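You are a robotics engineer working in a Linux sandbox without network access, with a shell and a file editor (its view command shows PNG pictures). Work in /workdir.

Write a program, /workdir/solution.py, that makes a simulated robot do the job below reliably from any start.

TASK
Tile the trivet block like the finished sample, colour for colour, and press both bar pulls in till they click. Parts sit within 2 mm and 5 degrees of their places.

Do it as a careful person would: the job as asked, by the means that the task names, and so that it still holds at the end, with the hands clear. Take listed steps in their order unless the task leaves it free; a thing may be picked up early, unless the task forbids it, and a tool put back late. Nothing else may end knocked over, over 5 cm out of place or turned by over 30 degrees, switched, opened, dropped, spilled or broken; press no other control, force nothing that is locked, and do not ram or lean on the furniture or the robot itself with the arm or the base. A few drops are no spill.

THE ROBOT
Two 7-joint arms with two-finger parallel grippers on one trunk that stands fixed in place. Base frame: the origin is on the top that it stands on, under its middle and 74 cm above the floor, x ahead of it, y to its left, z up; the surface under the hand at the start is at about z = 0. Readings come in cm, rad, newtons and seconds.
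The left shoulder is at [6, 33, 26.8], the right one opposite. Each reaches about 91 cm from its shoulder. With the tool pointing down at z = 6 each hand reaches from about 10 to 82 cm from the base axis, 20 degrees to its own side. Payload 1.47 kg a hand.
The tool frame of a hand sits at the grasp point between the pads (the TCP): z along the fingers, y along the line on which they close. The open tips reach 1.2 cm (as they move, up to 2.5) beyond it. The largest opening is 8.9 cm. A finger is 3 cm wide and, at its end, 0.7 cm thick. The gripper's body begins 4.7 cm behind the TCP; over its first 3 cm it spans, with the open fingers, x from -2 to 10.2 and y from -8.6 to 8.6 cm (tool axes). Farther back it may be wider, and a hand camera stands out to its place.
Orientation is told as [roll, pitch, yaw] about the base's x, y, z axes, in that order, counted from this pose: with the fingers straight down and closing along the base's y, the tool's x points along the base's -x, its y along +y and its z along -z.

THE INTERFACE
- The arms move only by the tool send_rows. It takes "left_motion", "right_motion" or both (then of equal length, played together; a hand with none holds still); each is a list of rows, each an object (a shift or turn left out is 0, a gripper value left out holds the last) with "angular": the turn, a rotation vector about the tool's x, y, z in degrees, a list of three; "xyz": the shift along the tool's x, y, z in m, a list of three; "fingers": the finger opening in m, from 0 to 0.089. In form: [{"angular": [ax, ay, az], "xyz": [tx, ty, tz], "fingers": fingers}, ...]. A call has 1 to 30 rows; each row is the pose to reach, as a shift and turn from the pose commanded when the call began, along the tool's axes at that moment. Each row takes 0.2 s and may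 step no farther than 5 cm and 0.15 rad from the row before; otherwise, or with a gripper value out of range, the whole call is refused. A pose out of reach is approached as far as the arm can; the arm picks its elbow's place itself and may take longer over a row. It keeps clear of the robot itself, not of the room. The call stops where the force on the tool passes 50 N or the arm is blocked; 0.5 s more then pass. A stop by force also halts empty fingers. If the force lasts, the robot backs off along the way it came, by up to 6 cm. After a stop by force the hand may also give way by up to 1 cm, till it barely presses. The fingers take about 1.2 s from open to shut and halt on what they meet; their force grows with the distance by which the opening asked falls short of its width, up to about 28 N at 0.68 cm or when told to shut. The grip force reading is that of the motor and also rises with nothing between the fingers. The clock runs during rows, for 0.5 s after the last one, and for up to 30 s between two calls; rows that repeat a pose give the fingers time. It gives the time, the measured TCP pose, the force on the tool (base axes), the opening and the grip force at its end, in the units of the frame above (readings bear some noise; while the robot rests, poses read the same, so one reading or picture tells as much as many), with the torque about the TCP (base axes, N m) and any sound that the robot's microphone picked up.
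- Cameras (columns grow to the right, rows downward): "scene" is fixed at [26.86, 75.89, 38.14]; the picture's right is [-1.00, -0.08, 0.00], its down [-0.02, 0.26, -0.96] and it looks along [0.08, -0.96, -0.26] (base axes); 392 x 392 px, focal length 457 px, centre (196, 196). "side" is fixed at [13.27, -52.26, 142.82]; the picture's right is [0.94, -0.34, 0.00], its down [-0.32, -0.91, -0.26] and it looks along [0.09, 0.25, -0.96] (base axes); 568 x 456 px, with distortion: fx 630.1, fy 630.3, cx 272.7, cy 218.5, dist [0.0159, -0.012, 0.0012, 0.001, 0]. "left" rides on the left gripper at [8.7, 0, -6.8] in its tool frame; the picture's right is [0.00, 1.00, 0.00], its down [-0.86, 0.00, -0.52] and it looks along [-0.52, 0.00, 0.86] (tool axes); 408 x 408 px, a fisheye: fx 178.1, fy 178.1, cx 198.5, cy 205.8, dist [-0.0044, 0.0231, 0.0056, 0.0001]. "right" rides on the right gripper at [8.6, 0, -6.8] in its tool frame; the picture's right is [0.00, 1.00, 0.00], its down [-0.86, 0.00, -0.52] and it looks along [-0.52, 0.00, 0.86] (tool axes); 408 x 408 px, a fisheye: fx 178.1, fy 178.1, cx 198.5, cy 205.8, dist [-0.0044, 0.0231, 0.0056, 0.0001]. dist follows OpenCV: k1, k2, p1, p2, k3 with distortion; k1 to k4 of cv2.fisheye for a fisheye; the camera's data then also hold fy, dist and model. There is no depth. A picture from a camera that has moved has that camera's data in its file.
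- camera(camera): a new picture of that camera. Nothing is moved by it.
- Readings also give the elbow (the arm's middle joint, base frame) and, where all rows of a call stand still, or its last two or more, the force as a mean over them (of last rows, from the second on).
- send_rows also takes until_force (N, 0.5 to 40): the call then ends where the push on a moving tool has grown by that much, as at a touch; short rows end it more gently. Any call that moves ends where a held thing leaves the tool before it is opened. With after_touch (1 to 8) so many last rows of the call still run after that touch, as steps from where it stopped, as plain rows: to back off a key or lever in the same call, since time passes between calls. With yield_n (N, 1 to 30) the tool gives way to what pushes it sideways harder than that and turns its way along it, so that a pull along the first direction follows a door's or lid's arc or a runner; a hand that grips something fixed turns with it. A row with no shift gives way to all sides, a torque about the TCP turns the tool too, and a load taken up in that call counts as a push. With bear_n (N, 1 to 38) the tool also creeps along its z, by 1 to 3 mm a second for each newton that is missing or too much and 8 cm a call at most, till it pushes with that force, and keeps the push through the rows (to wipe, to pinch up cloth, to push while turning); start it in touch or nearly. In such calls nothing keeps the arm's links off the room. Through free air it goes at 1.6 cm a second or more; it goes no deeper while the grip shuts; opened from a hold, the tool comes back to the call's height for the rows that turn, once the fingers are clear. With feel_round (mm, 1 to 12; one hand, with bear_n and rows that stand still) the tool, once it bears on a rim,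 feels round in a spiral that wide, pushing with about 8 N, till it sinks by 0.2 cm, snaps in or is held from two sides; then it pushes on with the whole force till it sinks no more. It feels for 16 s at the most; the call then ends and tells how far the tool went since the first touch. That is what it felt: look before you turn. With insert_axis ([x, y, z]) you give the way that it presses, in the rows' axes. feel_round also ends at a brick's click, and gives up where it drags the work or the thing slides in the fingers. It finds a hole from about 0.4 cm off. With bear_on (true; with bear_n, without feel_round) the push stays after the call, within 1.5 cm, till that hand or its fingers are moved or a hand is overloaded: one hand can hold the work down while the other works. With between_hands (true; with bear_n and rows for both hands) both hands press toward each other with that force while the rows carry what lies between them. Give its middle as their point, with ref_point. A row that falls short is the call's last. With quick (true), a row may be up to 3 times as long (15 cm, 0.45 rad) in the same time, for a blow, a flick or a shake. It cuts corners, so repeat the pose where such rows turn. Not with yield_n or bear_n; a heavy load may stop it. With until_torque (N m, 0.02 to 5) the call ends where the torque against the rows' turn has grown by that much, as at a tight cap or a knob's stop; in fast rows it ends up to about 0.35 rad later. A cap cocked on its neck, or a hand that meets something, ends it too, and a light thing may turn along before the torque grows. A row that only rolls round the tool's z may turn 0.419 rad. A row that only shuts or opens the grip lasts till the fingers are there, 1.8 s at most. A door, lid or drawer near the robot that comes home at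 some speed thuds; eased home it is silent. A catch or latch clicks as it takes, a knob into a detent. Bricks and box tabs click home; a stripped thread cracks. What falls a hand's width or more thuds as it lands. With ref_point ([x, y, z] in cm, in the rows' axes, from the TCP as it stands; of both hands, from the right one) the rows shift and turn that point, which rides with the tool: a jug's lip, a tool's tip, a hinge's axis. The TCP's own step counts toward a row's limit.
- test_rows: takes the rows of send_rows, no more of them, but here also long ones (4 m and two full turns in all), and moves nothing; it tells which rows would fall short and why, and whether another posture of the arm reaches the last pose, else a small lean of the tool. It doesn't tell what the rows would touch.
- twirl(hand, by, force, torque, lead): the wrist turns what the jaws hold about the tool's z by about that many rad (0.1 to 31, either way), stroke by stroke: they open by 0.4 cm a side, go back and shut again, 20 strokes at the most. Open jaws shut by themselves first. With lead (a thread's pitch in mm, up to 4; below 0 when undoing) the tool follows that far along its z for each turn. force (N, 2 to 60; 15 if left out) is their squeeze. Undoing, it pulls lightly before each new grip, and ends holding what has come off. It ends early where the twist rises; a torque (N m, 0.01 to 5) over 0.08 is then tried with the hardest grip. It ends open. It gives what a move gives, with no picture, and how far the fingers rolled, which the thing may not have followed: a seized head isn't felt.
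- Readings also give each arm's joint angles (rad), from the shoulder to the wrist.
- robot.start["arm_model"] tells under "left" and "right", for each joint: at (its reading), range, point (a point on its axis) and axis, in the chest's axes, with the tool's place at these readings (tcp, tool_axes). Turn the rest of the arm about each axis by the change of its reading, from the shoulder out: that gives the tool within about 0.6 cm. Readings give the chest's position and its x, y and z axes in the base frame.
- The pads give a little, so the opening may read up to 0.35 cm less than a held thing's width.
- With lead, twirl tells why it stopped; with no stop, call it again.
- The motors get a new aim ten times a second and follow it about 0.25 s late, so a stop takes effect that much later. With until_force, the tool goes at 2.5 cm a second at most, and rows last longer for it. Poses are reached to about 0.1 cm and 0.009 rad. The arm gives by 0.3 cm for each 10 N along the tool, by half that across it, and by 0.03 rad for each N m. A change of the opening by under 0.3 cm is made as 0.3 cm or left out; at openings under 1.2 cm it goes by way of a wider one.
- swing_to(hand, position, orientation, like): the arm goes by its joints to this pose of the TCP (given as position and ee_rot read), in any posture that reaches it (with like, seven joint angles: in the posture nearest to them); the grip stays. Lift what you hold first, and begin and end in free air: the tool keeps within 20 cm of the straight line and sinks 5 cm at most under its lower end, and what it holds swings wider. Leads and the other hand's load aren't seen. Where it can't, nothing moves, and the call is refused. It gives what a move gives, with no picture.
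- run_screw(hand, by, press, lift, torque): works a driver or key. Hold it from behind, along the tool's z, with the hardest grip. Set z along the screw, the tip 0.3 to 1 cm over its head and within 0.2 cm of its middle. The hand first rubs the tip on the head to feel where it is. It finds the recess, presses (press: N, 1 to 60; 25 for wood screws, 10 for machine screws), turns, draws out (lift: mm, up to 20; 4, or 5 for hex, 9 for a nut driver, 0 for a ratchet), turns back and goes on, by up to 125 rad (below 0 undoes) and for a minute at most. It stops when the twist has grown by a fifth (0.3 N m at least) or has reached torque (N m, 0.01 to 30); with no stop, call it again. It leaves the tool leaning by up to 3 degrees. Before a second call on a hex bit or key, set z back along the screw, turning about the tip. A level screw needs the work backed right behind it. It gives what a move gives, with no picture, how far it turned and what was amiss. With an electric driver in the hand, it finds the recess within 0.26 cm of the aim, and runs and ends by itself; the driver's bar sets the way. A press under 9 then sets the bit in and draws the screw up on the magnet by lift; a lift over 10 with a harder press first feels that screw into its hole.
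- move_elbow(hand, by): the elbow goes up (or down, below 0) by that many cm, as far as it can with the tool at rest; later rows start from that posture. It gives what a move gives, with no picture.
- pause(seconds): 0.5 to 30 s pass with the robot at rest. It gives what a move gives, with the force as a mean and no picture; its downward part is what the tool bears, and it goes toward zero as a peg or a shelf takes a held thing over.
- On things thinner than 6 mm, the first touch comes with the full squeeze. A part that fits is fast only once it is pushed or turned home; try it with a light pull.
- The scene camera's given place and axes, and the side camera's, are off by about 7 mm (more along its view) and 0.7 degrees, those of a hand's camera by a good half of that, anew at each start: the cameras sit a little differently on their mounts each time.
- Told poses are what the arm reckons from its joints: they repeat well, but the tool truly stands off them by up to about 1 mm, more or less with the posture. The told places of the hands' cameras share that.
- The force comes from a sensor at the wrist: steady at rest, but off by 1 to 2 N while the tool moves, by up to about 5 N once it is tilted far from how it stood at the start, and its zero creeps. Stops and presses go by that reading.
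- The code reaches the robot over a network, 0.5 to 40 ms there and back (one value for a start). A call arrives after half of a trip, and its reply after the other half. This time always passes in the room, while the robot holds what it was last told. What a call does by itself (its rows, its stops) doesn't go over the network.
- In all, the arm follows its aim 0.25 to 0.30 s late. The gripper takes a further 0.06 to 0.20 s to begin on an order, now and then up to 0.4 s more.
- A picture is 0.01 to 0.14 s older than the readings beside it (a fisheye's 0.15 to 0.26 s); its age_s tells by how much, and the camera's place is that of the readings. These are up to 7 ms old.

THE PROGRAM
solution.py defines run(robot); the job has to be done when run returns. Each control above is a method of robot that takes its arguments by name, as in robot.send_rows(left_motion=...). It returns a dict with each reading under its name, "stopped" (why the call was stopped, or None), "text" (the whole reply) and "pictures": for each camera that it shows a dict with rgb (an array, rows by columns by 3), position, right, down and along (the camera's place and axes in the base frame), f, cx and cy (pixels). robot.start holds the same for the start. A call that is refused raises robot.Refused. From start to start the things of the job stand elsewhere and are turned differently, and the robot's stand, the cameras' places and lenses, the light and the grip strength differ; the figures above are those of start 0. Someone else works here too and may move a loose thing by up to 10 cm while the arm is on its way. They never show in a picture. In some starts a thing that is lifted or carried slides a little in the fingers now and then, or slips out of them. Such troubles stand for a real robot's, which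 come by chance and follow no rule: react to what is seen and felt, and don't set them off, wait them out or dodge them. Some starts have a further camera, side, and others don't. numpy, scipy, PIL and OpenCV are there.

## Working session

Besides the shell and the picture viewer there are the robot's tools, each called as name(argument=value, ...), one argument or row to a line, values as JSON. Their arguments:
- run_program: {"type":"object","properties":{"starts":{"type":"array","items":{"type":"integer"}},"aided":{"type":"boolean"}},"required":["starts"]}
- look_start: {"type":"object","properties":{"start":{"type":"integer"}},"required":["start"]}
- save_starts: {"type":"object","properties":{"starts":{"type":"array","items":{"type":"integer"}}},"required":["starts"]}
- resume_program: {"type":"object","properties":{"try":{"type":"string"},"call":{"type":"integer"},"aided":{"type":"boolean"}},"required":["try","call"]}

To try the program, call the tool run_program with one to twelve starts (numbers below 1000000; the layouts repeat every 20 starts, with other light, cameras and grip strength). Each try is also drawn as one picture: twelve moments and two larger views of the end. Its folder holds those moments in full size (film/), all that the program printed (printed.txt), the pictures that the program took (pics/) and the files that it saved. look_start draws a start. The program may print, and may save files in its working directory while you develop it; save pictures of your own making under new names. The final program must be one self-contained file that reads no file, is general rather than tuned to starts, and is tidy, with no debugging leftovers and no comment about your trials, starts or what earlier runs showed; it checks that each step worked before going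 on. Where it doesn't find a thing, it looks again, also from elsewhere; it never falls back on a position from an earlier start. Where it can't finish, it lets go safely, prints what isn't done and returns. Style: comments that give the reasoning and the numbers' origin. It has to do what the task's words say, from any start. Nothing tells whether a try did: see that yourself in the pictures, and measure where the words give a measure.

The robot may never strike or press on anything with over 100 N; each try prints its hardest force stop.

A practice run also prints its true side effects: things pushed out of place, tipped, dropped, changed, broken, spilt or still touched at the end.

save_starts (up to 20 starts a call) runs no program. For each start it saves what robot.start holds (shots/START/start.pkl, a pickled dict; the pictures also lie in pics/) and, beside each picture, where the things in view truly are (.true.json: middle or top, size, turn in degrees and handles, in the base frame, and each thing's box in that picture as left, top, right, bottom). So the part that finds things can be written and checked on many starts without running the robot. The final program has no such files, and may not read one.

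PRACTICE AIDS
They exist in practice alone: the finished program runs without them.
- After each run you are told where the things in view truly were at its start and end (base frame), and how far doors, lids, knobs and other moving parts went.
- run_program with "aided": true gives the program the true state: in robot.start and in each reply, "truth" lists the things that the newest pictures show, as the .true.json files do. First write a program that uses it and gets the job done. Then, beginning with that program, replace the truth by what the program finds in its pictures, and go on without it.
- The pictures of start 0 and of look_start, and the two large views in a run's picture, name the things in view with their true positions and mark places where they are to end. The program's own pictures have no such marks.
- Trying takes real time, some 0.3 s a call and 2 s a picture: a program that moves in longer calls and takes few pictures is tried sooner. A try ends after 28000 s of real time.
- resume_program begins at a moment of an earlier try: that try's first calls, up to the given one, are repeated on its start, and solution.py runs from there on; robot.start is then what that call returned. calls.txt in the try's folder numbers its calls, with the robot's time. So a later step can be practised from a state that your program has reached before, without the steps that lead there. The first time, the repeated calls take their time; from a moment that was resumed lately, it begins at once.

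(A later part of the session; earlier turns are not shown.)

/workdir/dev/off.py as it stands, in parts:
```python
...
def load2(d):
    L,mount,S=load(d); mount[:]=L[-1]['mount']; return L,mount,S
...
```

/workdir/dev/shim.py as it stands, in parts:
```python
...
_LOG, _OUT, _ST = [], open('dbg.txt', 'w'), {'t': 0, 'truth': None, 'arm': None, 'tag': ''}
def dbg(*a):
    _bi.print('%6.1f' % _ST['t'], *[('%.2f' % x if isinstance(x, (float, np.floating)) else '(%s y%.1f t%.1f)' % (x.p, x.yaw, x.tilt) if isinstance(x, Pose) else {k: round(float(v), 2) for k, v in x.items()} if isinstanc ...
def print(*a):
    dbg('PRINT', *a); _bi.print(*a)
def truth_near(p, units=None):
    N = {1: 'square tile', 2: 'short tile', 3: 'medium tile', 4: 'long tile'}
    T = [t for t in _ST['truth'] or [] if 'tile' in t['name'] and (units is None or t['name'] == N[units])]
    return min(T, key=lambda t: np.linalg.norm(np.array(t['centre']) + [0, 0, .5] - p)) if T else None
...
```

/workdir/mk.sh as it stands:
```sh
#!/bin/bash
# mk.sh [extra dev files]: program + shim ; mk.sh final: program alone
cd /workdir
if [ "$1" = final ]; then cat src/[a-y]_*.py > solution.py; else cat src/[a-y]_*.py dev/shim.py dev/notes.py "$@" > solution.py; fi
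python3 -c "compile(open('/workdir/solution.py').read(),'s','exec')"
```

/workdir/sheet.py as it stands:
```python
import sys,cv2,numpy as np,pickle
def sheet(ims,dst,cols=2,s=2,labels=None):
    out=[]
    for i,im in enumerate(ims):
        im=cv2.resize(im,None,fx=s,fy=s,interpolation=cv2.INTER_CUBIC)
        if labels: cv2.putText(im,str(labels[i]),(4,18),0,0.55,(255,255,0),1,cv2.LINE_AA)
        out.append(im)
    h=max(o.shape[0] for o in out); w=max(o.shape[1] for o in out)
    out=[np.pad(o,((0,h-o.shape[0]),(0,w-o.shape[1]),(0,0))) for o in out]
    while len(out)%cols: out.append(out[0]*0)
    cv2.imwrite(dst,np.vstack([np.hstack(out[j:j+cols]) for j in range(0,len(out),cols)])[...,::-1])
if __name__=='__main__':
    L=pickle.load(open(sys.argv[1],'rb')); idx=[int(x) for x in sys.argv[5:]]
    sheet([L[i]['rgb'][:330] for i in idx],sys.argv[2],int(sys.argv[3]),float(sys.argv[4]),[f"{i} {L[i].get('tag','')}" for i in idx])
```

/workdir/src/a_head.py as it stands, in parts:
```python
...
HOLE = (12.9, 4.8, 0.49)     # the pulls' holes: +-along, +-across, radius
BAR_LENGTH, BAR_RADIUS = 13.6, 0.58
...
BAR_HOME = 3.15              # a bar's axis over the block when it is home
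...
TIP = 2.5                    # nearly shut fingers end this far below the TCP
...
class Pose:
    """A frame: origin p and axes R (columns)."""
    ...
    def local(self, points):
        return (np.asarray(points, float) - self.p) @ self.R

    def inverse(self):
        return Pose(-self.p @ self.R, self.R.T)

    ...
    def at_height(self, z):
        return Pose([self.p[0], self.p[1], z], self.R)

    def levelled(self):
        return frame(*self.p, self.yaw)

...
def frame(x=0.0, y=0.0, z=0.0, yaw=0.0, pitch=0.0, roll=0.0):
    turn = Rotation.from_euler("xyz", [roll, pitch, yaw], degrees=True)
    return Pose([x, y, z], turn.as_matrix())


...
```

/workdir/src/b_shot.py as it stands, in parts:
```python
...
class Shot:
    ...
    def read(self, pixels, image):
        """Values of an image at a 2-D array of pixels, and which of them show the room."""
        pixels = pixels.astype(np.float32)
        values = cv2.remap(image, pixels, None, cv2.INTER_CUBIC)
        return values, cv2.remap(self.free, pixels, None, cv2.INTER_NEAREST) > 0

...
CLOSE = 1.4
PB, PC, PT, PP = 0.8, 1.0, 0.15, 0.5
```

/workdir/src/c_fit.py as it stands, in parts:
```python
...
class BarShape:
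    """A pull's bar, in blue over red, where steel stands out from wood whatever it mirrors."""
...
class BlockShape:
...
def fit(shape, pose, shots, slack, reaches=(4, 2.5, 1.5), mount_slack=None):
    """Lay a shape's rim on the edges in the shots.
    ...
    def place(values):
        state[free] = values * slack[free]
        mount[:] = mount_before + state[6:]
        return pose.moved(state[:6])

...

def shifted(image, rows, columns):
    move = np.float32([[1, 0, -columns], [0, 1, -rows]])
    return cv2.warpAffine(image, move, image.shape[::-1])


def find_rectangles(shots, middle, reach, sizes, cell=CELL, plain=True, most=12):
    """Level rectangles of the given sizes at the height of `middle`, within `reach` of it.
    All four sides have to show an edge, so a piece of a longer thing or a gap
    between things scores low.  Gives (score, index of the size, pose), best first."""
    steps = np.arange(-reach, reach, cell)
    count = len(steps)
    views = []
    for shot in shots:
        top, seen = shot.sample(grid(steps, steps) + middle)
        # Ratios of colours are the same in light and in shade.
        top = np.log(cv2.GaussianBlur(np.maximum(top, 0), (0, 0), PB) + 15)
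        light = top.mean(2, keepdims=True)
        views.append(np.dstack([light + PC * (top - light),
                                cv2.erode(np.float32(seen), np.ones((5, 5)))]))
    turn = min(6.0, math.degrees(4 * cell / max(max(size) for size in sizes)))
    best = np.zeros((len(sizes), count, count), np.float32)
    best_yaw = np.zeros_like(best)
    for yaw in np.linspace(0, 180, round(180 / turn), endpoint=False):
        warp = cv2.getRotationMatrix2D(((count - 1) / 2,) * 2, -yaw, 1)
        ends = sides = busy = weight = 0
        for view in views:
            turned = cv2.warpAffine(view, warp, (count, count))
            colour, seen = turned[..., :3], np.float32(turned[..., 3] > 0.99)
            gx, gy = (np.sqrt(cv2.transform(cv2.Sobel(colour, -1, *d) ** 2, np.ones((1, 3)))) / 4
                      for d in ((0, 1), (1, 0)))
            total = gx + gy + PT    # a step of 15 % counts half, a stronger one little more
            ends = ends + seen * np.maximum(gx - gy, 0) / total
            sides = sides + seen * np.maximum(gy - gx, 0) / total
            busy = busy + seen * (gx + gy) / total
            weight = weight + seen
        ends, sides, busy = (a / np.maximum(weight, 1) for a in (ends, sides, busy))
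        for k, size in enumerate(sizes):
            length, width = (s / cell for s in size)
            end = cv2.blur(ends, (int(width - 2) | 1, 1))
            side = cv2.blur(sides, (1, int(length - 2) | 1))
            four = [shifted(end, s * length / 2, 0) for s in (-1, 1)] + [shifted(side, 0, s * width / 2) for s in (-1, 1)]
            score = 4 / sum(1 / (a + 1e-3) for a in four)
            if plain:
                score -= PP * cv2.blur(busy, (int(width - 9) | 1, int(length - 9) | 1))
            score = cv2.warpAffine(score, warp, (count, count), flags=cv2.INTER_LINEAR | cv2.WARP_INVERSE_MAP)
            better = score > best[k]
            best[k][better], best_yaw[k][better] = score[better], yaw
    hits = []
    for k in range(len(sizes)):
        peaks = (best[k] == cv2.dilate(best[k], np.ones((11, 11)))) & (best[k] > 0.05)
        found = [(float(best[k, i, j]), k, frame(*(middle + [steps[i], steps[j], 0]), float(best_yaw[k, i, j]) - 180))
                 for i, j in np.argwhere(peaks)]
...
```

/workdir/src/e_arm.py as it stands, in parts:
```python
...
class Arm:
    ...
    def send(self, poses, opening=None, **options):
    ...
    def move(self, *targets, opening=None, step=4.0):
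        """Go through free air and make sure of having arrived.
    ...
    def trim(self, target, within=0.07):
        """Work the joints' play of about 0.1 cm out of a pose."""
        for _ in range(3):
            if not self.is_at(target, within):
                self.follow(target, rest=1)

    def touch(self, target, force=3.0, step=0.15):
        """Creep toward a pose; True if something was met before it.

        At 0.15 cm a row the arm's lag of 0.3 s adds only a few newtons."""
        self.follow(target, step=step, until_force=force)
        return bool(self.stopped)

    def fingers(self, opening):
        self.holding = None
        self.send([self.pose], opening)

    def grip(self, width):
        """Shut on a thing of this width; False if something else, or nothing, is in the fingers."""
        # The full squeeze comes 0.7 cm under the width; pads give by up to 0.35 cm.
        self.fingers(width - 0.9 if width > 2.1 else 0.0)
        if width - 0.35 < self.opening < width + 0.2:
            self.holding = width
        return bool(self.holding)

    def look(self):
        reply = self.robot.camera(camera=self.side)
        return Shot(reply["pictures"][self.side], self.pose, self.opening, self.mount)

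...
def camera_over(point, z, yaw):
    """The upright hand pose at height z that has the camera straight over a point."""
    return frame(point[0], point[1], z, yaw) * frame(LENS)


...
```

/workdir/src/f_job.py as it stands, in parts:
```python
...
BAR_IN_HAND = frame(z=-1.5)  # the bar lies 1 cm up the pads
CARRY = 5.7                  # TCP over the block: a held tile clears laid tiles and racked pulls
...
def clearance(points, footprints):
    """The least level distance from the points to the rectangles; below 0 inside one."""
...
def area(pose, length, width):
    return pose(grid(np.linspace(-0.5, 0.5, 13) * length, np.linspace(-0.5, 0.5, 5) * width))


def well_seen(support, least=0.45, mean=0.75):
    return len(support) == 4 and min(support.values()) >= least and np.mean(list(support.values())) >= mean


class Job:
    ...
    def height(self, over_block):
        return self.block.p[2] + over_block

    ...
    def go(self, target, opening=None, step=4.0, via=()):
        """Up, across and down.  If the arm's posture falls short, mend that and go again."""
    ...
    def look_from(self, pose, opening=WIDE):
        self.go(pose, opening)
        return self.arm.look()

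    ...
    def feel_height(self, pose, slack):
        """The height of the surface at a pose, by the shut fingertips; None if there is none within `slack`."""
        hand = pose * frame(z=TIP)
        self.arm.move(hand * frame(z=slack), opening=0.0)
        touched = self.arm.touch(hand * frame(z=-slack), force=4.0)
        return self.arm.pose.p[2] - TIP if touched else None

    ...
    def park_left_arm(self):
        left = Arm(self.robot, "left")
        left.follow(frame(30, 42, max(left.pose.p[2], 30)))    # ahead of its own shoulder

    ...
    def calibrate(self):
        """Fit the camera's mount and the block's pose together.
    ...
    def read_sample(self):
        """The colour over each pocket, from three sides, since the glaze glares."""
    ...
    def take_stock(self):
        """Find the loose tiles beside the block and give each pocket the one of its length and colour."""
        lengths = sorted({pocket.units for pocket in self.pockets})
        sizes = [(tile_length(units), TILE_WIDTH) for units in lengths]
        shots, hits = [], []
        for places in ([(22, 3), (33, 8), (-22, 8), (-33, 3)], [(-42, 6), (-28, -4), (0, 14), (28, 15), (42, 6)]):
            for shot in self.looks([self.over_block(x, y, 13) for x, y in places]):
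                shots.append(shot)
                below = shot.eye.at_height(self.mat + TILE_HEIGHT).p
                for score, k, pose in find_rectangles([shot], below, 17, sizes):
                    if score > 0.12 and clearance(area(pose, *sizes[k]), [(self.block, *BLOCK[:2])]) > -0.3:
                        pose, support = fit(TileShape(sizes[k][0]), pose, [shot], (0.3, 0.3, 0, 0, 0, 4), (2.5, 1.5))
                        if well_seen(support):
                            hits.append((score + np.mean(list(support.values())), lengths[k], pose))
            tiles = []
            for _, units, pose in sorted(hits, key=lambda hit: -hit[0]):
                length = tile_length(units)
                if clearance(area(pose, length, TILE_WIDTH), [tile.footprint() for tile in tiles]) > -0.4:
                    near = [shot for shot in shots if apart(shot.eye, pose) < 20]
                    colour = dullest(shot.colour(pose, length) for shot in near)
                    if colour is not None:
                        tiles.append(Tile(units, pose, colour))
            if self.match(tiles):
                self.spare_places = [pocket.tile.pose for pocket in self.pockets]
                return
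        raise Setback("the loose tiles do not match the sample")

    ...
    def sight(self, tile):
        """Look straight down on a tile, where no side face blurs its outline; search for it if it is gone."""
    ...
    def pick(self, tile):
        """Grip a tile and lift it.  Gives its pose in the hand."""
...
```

```bash
cd /workdir && python3 - <<'E'
s=open('/workdir/src/b_shot.py').read()
s=s.replace("PB, PC, PT, PP = 0.8, 1.0, 0.15, 0.5\n","")
open('/workdir/src/b_shot.py','w').write(s)
s=open('/workdir/src/c_fit.py').read()
s=s.replace("(0, 0), PB)","(0, 0), 1.3)").replace("light + PC *","light + HUE_WEIGHT *").replace("gx + gy + PT ","gx + gy + 0.2 ").replace("score -= PP *","score -= 0.8 *").replace("a step of 15 %","a step of 20 %")
s=s.replace("\n\ndef shifted(","HUE_WEIGHT = 2.5    # light and shade change brightness far more than hue, so hue weighs more\n\n\ndef shifted(")
open('/workdir/src/c_fit.py','w').write(s)
s=open('/workdir/src/f_job.py').read()
s=s.replace("if score > 0.12 and","if score > 0.15 and").replace("                        if well_seen(support):\n                            hits","                        if well_seen(support, 0.0, 0.6):\n                            hits")
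open('/workdir/src/f_job.py','w').write(s)
E
cat > dev/o12.py <<'E'
from off import *
for d in ('007_start15','007_start7','007_start2','007_start4'):
    L,mount,S=load2(d); b=Pose(*L[-1]['block']); t0=time.time()
    for idx in ((0,1,2,3,4,5,6,7),(0,1,3,4,5,7,13)):
        H=find_rectangles([S(i) for i in idx],b.p+[0,0,1.65],26,[(13.6,1.16)],cell=0.14,plain=False,most=40)
        H=[h for h in H if clearance(area(h[2],13.6,1.2),[(b,30,16)])>2.5]
        print(d,[(round(h[0],2),b.local(h[2].p)[:2].round(1).tolist(),round(h[2].yaw)) for h in H[:5]],round(time.time()-t0,1))
E
cd dev && python3 o12.py
cat > /workdir/dev/x1.py <<'E'
def experiment(robot):
    job = Job(robot); arm = job.arm
    job.park_left_arm(); job.calibrate(); job.read_sample(); job.take_stock()
    which = round(robot.start['right_position'][0], 1)
    def T(tile):
        t = truth_near(tile.pose.p, tile.units); return t['centre'], t['yaw'], t['tilt']
    def drag(tile, shift, force):
        top = job.feel_height(tile.pose.levelled(), 0.9)
        a = arm.pose; n = max(2, math.ceil(np.linalg.norm(shift) / 0.15))
        arm.send([a] * 2 + [frame(*(np.array(shift) * k / n)) * a for k in range(1, n + 1)] + [frame(*shift) * a] * 2, bear_n=force)
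        dbg('drag', shift, force, 'top', top - job.block.p[2], 'hand', arm.pose.p - a.p, _ST['f'], T(tile))
        arm.move(frame(z=1.5) * arm.pose)
    P = {(p.row, i): p for r in range(5) for i, p in enumerate([q for q in job.pockets if q.row == r])}
    if which > 42.9:    # start 0: tiles
        t = P[1, 1].tile; job.sight(t); dbg(T(t))
        for force, dx in ((4, -1.5), (10, 1.5)):
            job.go(t.pose.at_height(7), 0.0); drag(t, [dx, 0, 0], force); t.pose = frame(*T(t)[0][:2], t.pose.p[2], T(t)[1])
        for key, off in (((2, 1), frame(0, .35)), ((2, 2), frame(.4, 0)), ((0, 0), frame(0, 0, 0, 7)), ((2, 0), frame(.35, .35)), ((0, 1), frame()), ((1, 1), frame(0, .55)), ((1, 2), frame(0, -.33)), ((1, 0), frame(.7, 0)), ((4, 0), frame(0, -.9))):
            p = P[key]; t = p.tile; true = p.place; job.sight(t); held = job.pick(t); p.place = true * off
            job.place(t, held, p); p.place = true; goal = job.block * true
            dbg('SET', key, off, 'goal', goal, T(t))
            for k in range(2):
                job.go(goal.at_height(job.height(CARRY)), 0.0)
                top = job.feel_height(goal, 1.4) - goal.p[2]; t.pose = frame(*T(t)[0][:2], goal.p[2], T(t)[1])
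                job.sight(t); rel = goal.p - t.pose.p; dbg('  top', top, 'rel', rel, T(t))
                if top < 0.15: break
                job.go(goal.at_height(job.height(CARRY)), 0.0); drag(t, [rel[0] * 1.3, rel[1] * 1.3, 0], 5)
            p.filled = True
    else:
        bar = job.block * frame(8.55, 14.5, 1.65)
        for dx in (0, -7, 7):
            shot = job.look_from(camera_over(bar([dx, 0, 0]), job.height(9), bar.yaw), 3.0)
            f, sup = fit(BarShape(), bar, [shot], (.4, .4, 0, 0, 0, 3), (5, 2.5, 1.5)); dbg('bar', job.block.local(f.p), f, sup)
            if dx == 0: seen = f
        hand = seen * BAR_IN_HAND.inverse(); job.go(hand * frame(z=2.5), 3.0); arm.trim(hand * frame(z=2.5)); arm.touch(hand, 4, .3); dbg('grip', arm.grip(1.16), arm.pose, _ST['f'])
        held = frame((arm.pose.inverse() * seen).p[0], 0, -1.5)
        seat = job.block * frame(HOLE[0], 0, BAR_HOME, 90); home = seat * held.inverse()
        arm.move(arm.pose.at_height(14), home.at_height(14), frame(z=3) * home); shot = arm.look()
        f, sup = fit(BarShape(), shot.hand * held, [shot], (.3, .05, 0, 0, 0, 0), (5, 2.5, 1.5)); dbg('held', held, shot.hand.inverse() * f, sup)
        for off in (frame(0, 1), frame(), frame(.1), frame(-.1), frame(0, .1), frame(0, -.1), frame(.2), frame(-.2), frame(0, .2), frame(0, -.2), frame(.3), frame(-.3), frame(0, .3), frame(yaw=2), frame(yaw=-2)):
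            h = home * off; arm.move(frame(z=3) * arm.pose) if arm.pose.p[2] < home.p[2] + 2 else 0
            arm.move(frame(z=2.6) * h); arm.trim(frame(z=2.6) * h, .04); a = arm.pose
            arm.touch(frame(z=-.3) * h, 4); dbg('try', off, 'from', home.inverse() * a, 'to', home.inverse() * arm.pose, _ST['f'])
        arm.move(frame(z=2.6) * arm.pose); arm.move(frame(z=2.6) * home); arm.trim(frame(z=2.6) * home); arm.touch(frame(z=-.3) * home, 8); dbg('in', home.inverse() * arm.pose)
        arm.fingers(3.0); arm.move(frame(z=3) * arm.pose)
        top = job.block * frame(HOLE[0], 0, BAR_HOME + BAR_RADIUS); job.go(top.at_height(12), 0.0)
        dbg('top', job.feel_height(top, 1.0) - top.p[2])
        for force in (12, 20, 28, 36):
            arm.send([arm.pose] * 8, bear_n=force); dbg('bear', force, arm.pose.p[2] - TIP - top.p[2], arm.pose, arm.opening, _ST['f'])
        dbg('top', job.feel_height(top, 1.0) - top.p[2])
        for dx in (0, -6.8, 6.8):
            shot = job.look_from(camera_over(seat([dx, 0, 0]), job.height(10), 0), 3.0)
            f, sup = fit(BarShape(), seat, [shot], (.4, .4, 0, 0, 0, 3), (5, 2.5, 1.5)); dbg('bar', seat.local(f.p), f, sup)
E
cd /workdir && ./mk.sh dev/x1.py
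```

```text
007_start15 [(0.23, [-4.7, 21.3], -104), (0.23, [7.7, 22.4], -99), (0.23, [-8.7, 14.5], -90), (0.2, [-7.0, 20.5], -99), (0.2, [-9.2, 20.1], -95)] 2.3
007_start15 [(0.26, [-4.7, 21.4], -104), (0.22, [-7.1, 20.5], -99), (0.22, [-5.7, 21.1], -107), (0.22, [-8.6, 14.4], -90), (0.2, [-9.2, 16.6], -69)] 4.2
007_start7 [(0.22, [-8.7, 14.5], -90), (0.21, [-7.5, 21.6], -81), (0.2, [-4.6, 21.1], -104), (0.2, [-2.6, 21.2], -109), (0.2, [-1.8, 21.3], -107)] 2.2
007_start7 [(0.24, [-2.6, 21.2], -109), (0.23, [-4.6, 21.1], -104), (0.22, [-8.5, 14.3], -88), (0.22, [-3.6, 21.0], -109), (0.21, [8.5, 13.3], -102)] 4.3
007_start2 [(0.24, [9.6, 22.7], -104), (0.24, [8.6, 14.5], -90), (0.2, [-7.8, 23.3], -83), (0.2, [-8.6, 14.6], -90), (0.2, [8.6, 13.4], -102)] 2.3
007_start2 [(0.25, [8.7, 14.6], -90), (0.23, [-2.9, 22.4], -111), (0.22, [-4.7, 22.3], -104), (0.21, [8.6, 13.4], -102), (0.2, [-8.6, 14.4], -88)] 4.3
007_start4 [(0.26, [-4.2, 21.7], -83), (0.24, [-8.7, 14.5], -90), (0.21, [1.4, 21.3], -109), (0.21, [-0.9, 20.6], -109), (0.2, [8.5, 13.3], -102)] 2.6
007_start4 [(0.24, [-4.2, 21.7], -81), (0.23, [1.4, 21.3], -107), (0.23, [-0.7, 20.6], -107), (0.22, [8.5, 13.3], -102), (0.21, [-8.6, 14.3], -88)] 4.8
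```

run_program(
  starts=[0,3],
  aided=true,
)

```text
start 0: the program ran to its end; ended at 64 s after 44 calls; force stops 0; side effects: none; picture: runs/008_start0/film.png
truly, at the start (base frame, cm): trivet block middle [27.5, -22.0, 2.6], turned -90.0 degrees; long tile middle [24.5, -46.0, 1.4], turned -89.0 degrees; square tile middle [24.5, -55.4, 1.4], turned -90.0 degrees; long tile middle [24.5, 2.0, 1.4], turned -92.0 degrees; square tile middle [24.5, 11.4, 1.4], turned -90.0 degrees; medium tile middle [30.0, -44.7, 1.4], turned -92.0 degrees; short tile middle [30.0, -54.1, 1.4], turned -91.0 degrees; medium tile middle [30.0, 0.7, 1.4], turned -88.0 degrees; short tile middle [30.0, 10.1, 1.4], turned -90.0 degrees; medium tile middle [35.5, -44.7, 1.4], turned -88.0 degrees; short tile middle [35.5, -54.1, 1.4], turned -92.0 degrees; medium tile middle [35.5, 0.7, 1.4], turned -89.0 degrees; short tile middle [35.5, 10.1, 1.4], turned -91.0 degrees; medium tile middle [41.0, -44.7, 1.4], turned -88.0 degrees; short tile middle [41.0, -54.1, 1.4], turned -91.0 degrees; medium tile middle [41.0, 0.7, 1.4], turned -92.0 degrees
truly, at the end (base frame, cm): trivet block middle [27.5, -22.0, 2.6], turned -90.0 degrees; long tile middle [24.5, -46.0, 1.4], turned -89.0 degrees; square tile middle [24.5, -55.4, 1.4], turned -90.0 degrees; long tile middle [24.5, 2.0, 1.4], turned -92.0 degrees; square tile middle [24.5, 11.4, 1.4], turned -90.0 degrees; medium tile middle [30.0, -44.7, 1.4], turned -92.0 degrees; short tile middle [30.0, -54.1, 1.4], turned -91.0 degrees; medium tile middle [30.0, 0.7, 1.4], turned -88.0 degrees; short tile middle [30.0, 10.1, 1.4], turned -90.0 degrees; medium tile middle [35.5, -44.7, 1.4],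 turned -88.0 degrees; short tile middle [35.5, -54.1, 1.4], turned -92.0 degrees; medium tile middle [35.5, 0.7, 1.4], turned -89.0 degrees; short tile middle [35.5, 10.1, 1.4], turned -91.0 degrees; medium tile middle [41.0, -44.7, 1.4], turned -88.0 degrees; short tile middle [41.0, -54.1, 1.4], turned -91.0 degrees; medium tile middle [41.0, 0.7, 1.4], turned -92.0 degrees
Traceback (most recent call last):
  File "solution.py", line 1060, in run
    try: (globals().get('experiment') or _run)(_Proxy(robot))
         ~~~~~~~~~~~~~~~~~~~~~~~~~~~~~~~~~~~~~^^^^^^^^^^^^^^^
  File "solution.py", line 1078, in experiment
    job.park_left_arm(); job.calibrate(); job.read_sample(); job.take_stock()
                                                             ~~~~~~~~~~~~~~^^
  File "solution.py", line 858, in take_stock
    raise Setback("the loose tiles do not match the sample")
<run_path>.Setback: the loose tiles do not match the sample

start 3: the program ran to its end; ended at 230 s after 157 calls; force stops 0; side effects: none; picture: runs/008_start3/film.png
truly, at the start (base frame, cm): trivet block middle [27.3, -20.9, 2.6], turned -90.0 degrees; long tile middle [24.5, -44.9, 1.4], turned -89.0 degrees; square tile middle [24.5, -54.3, 1.4], turned -90.0 degrees; long tile middle [24.2, 3.1, 1.4], turned -92.0 degrees; square tile middle [24.1, 12.5, 1.4], turned -90.0 degrees; medium tile middle [29.9, -43.6, 1.4], turned -92.0 degrees; short tile middle [30.0, -53.0, 1.4], turned -91.0 degrees; medium tile middle [29.7, 1.8, 1.4], turned -88.0 degrees; short tile middle [29.6, 11.2, 1.4], turned -90.0 degrees; medium tile middle [35.4, -43.5, 1.4], turned -88.0 degrees; short tile middle [35.5, -52.9, 1.4], turned -92.0 degrees; medium tile middle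 [35.2, 1.8, 1.4], turned -89.0 degrees; short tile middle [35.1, 11.2, 1.4], turned -91.0 degrees; medium tile middle [40.9, -43.5, 1.4], turned -88.0 degrees; short tile middle [41.0, -52.9, 1.4], turned -91.0 degrees; medium tile middle [40.7, 1.9, 1.4], turned -92.0 degrees
truly, at the end (base frame, cm): trivet block middle [27.3, -20.9, 2.6], turned -90.0 degrees; long tile middle [24.5, -44.9, 1.4], turned -89.0 degrees; square tile middle [24.5, -54.3, 1.4], turned -90.0 degrees; long tile middle [24.2, 3.1, 1.4], turned -92.0 degrees; square tile middle [24.1, 12.5, 1.4], turned -90.0 degrees; medium tile middle [30.0, -43.6, 1.4], turned -92.0 degrees; short tile middle [30.0, -53.0, 1.4], turned -91.0 degrees; medium tile middle [29.7, 1.8, 1.4], turned -88.0 degrees; short tile middle [29.6, 11.2, 1.4], turned -90.0 degrees; medium tile middle [35.5, -43.6, 1.4], turned -88.0 degrees; short tile middle [35.5, -53.0, 1.4], turned -92.0 degrees; medium tile middle [35.2, 1.8, 1.4], turned -89.0 degrees; short tile middle [35.1, 11.2, 1.4], turned -91.0 degrees; medium tile middle [41.0, -43.5, 1.4], turned -88.0 degrees; short tile middle [41.0, -52.9, 1.4], turned -91.0 degrees; medium tile middle [40.7, 1.9, 1.4], turned -92.0 degrees
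```

```bash
cd /workdir && grep -v ' pick \| held [0-9]\|blockcheck' runs/008_start0/dbg.txt | cut -c1-200; cut -c1-200 runs/008_start3/dbg.txt
```

```text
  27.2 block ([ 27.54 -21.98   3.84] y-90.0 t0.0) [ 0.19  0.29 -0.1   0.64 -0.51 -0.02] [3, 2, 3, 2, 4, 2, 1, 3, 2, 2, 4, 1, 3, 2, 3, 3] [([27.5, -22.0, 2.6], -90.0)]
  37.8 sample ([ 54.85 -17.21   9.5 ] y-93.1 t49.9)
  49.7 match False 16 [0.05 0.17 0.11 0.05 0.05 0.26 0.11 0.05 0.18 0.12 0.19 0.17 0.26 0.83 0.07 0.09]
  63.7 match False 18 [0.11 0.11 0.08 0.11 0.05 0.21 0.16 0.02 0.29 0.07 0.2  0.08 0.22 0.83 0.09 0.11]
  63.7 Traceback (most recent call last):
  File "solution.py", line 1060, in run
    try: (globals().get('experiment') or _run)(_Proxy(robot))
         ~~~~~~~~~~~~~~~~~~~~~~~~~~~~~~~~~~~~~^^^^^^^^^^^^^^^
  File "solution.py", line 1078, in experiment
    job.park_left_arm(); job.calibrate(); job.read_sample(); job.take_stock()
                                                             ~~~~~~~~~~~~~~^^
  File "solution.py", line 858, in take_stock
    raise Setback("the loose tiles do not match the sample")
<run_path>.Setback: the loose tiles do not match the sample

  63.7 END calls 44 pics 20 cpu 8.52
  27.4 block ([ 27.32 -20.95   3.86] y-89.8 t0.0) [ 0.06  0.16 -0.47  0.09 -0.    0.42] [3, 2, 3, 2, 4, 2, 1, 3, 2, 2, 4, 1, 3, 2, 3, 3] [([27.3, -20.9, 2.6], -90.0)]
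  37.9 sample ([ 55.34 -21.24   9.55] y-92.8 t50.3)
  49.8 match True 17 [0.08 0.23 0.07 0.07 0.27 0.26 0.28 0.08 0.29 0.14 0.16 0.05 0.07 0.49 0.12 0.1 ]
  56.3 bar [ 8.54 14.47  1.65] ([ 41.83 -29.43   5.51] y-89.5 t0.0) {0: 0.0, 1: 1.0, 2: 0.73, 3: 0.9}
  57.6 bar [ 8.47 14.49  1.65] ([ 41.85 -29.37   5.51] y-89.7 t0.0) {0: 0.29, 1: 1.0, 2: 0.73, 3: 0.8}
  59.4 bar [ 8.39 14.47  1.65] ([ 41.82 -29.29   5.51] y-89.3 t0.0) {0: 0.71, 2: 1.0, 3: 1.0}
  66.0 grip True ([ 41.79 -29.4    7.01] y-89.8 t0.0) [0.1, 0.3, 0.1]
  70.2 held ([ 0.03  0.   -1.5 ] y0.0 t0.0) ([-0.07 -0.04 -1.5 ] y0.0 t0.0) {0: 0.0, 1: 0.71, 2: 1.0, 3: 1.0}
  76.9 try ([0. 1. 0.] y0.0 t0.0) from ([-0.02  0.94  2.65] y0.1 t0.2) to ([0.   0.94 1.3 ] y-0.3 t0.3) [-0.5, 0.0, 1.0]
  86.3 try ([0. 0. 0.] y0.0 t0.0) from ([-0.01  0.02  2.63] y0.2 t0.2) to ([ 0.09 -0.02  0.2 ] y0.2 t0.4) [0.2, -0.1, 0.5]
  95.7 try ([0.1 0.  0. ] y0.0 t0.0) from ([ 0.13 -0.03  2.56] y0.2 t0.3) to ([ 0.12 -0.08  0.22] y0.2 t0.3) [-0.5, 0.0, 0.7]
 103.7 try ([-0.1  0.   0. ] y0.0 t0.0) from ([-0.11 -0.04  2.61] y0.3 t0.2) to ([-0.1  -0.05  1.27] y0.2 t0.1) [1.1, -0.5, -0.4]
 113.1 try ([0.  0.1 0. ] y0.0 t0.0) from ([-0.04  0.02  2.57] y-0.3 t0.1) to ([0.05 0.1  0.23] y-0.1 t0.3) [0.1, -0.4, 0.7]
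 121.3 try ([ 0.  -0.1  0. ] y0.0 t0.0) from ([-0.01 -0.02  2.65] y0.1 t0.4) to ([ 0.08 -0.09  1.18] y0.1 t0.3) [0.0, 0.0, -0.8]
 129.2 try ([0.2 0.  0. ] y0.0 t0.0) from ([ 0.29 -0.01  2.59] y-0.4 t0.4) to ([0.21 0.05 1.21] y0.1 t0.3) [-0.6, -0.1, -0.6]
 137.6 try ([-0.2  0.   0. ] y0.0 t0.0) from ([-0.2   0.04  2.55] y0.1 t0.5) to ([-0.08 -0.04  1.03] y0.1 t0.2) [0.8, 0.0, -1.3]
 145.6 try ([0.  0.2 0. ] y0.0 t0.0) from ([-0.02  0.23  2.63] y0.1 t0.3) to ([0.04 0.22 1.28] y-0.4 t0.4) [0.4, 0.0, 0.3]
 155.0 try ([ 0.  -0.2  0. ] y0.0 t0.0) from ([-0.   -0.21  2.56] y0.1 t0.2) to ([-0.01 -0.16  0.2 ] y0.1 t0.3) [-0.3, 0.4, 0.3]
 163.1 try ([0.3 0.  0. ] y0.0 t0.0) from ([ 0.27 -0.1   2.56] y-0.1 t0.2) to ([ 0.26 -0.05  1.28] y-0.1 t0.4) [-0.1, 0.2, 0.8]
 171.0 try ([-0.3  0.   0. ] y0.0 t0.0) from ([-0.34 -0.05  2.56] y0.3 t0.4) to ([-0.28 -0.07  1.3 ] y-0.2 t0.3) [0.3, -0.1, 0.1]
 179.1 try ([0.  0.3 0. ] y0.0 t0.0) from ([0.   0.31 2.63] y-0.1 t0.4) to ([0.04 0.31 1.26] y-0.1 t0.1) [-0.1, 0.0, 0.3]
 186.9 try ([0. 0. 0.] y2.0 t0.0) from ([-0.07  0.01  2.57] y2.1 t0.2) to ([0.05 0.08 1.24] y1.6 t0.1) [-0.1, -0.1, 0.2]
 194.8 try ([0. 0. 0.] y-2.0 t0.0) from ([ 0.01 -0.01  2.61] y-2.1 t0.1) to ([-0.01  0.04  1.25] y-2.1 t0.1) [0.2, 0.0, 0.5]
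 201.0 in ([0.01 0.01 1.25] y-0.1 t0.3)
 210.1 top 0.18
 212.3 bear 12 0.16 ([ 27.46 -33.86  10.25] y-89.7 t0.3) 0.00 [-4.7, 0.4, 12.2]
 214.4 bear 20 0.15 ([ 27.49 -33.85  10.24] y-89.7 t0.3) 0.00 [-8.5, 0.4, 20.1]
 216.6    HEARD ['heard: snap'] ['heard']
 216.6 bear 28 0.05 ([ 27.36 -33.82  10.14] y-89.7 t0.1) 0.00 [-15.1, 2.3, 27.6]
 218.7 bear 36 0.04 ([ 27.39 -33.82  10.13] y-89.7 t0.2) 0.00 [-18.9, 2.3, 35.9]
 222.8 top 0.06
 226.6 bar [-0.14 -0.08  0.  ] ([ 27.23 -33.93   7.01] y-0.4 t0.0) {0: 0.0, 1: 0.14, 2: 1.0, 3: 1.0}
 227.9 bar [-0.05 -0.08  0.  ] ([ 27.32 -33.93   7.01] y-0.2 t0.0) {0: 1.0, 1: 1.0, 2: 0.93, 3: 0.9}
 229.7 bar [-0.08 -0.05  0.  ] ([ 27.29 -33.9    7.01] y-0.2 t0.0) {0: 1.0, 2: 1.0, 3: 1.0}
 229.7 END calls 157 pics 22 cpu 4.92
```

```bash
cd /workdir && cat > dev/o13.py <<'E'
from off import *
ims=[]
for d in ('008_start0','008_start3'):
    L,mount,S=load2(d)
    ims+=[L[i]['rgb'][60:300,60:350] for i in (7,8,9,10)]
sheet(ims,'/workdir/v/a.png',4,1.6)
for d in ('007_start15','007_start7','007_start2','007_start4','008_start0'):
    L,mount,S=load2(d); b=Pose(*L[-1]['block']); t0=time.time()
    for idx in ((0,),(0,1,3,7)):
        H=find_rectangles([S(i) for i in idx],b.p+[0,0,-1.5],38,[(30.2,2.4)],cell=0.2,plain=False,most=20)
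        H=[h for h in H if clearance(area(h[2],30,2.4),[(b,30,16)])>1]
        print(d,[(round(h[0],2),b.local(h[2].p)[:2].round(1).tolist(),round(h[2].yaw)) for h in H[:4]],round(time.time()-t0,1))
E
cd dev && python3 o13.py
```

```text
007_start15 [(0.48, [0.1, 14.2], -91)] 0.7
007_start15 [(0.49, [0.1, 14.2], -91), (0.29, [-1.5, 27.2], -86), (0.29, [-1.7, 24.8], -88), (0.29, [-17.3, 7.2], -2)] 2.7
007_start7 [(0.44, [0.0, 14.0], -89), (0.27, [-2.6, 13.8], -88)] 0.7
007_start7 [(0.45, [0.0, 14.2], -89), (0.27, [1.9, 27.0], -94), (0.26, [1.5, 24.6], -91), (0.26, [1.1, 31.0], -83)] 2.7
007_start2 [(0.44, [-0.0, 14.0], -89), (0.29, [-2.6, 13.8], -88), (0.28, [-11.2, 13.8], -89)] 0.7
007_start2 [(0.44, [-0.0, 14.0], -89), (0.33, [0.3, 25.8], -92), (0.3, [1.7, 25.8], -89), (0.28, [0.9, 36.4], -91)] 2.7
007_start4 [(0.47, [-0.0, 14.0], -89), (0.29, [7.2, 23.8], -95), (0.27, [4.6, 24.0], -94)] 0.7
007_start4 [(0.46, [-0.0, 14.2], -89), (0.3, [5.6, 24.4], -91), (0.27, [6.8, 26.8], -91)] 2.7
008_start0 [(0.47, [0.0, 14.2], -89), (0.32, [-18.8, 13.8], -88), (0.28, [11.4, 14.0], -91)] 0.8
008_start0 [(0.47, [0.0, 14.2], -89), (0.32, [-5.4, 24.2], -94), (0.31, [-17.4, 7.2], -180), (0.28, [-2.6, 24.8], -101)] 2.8
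```

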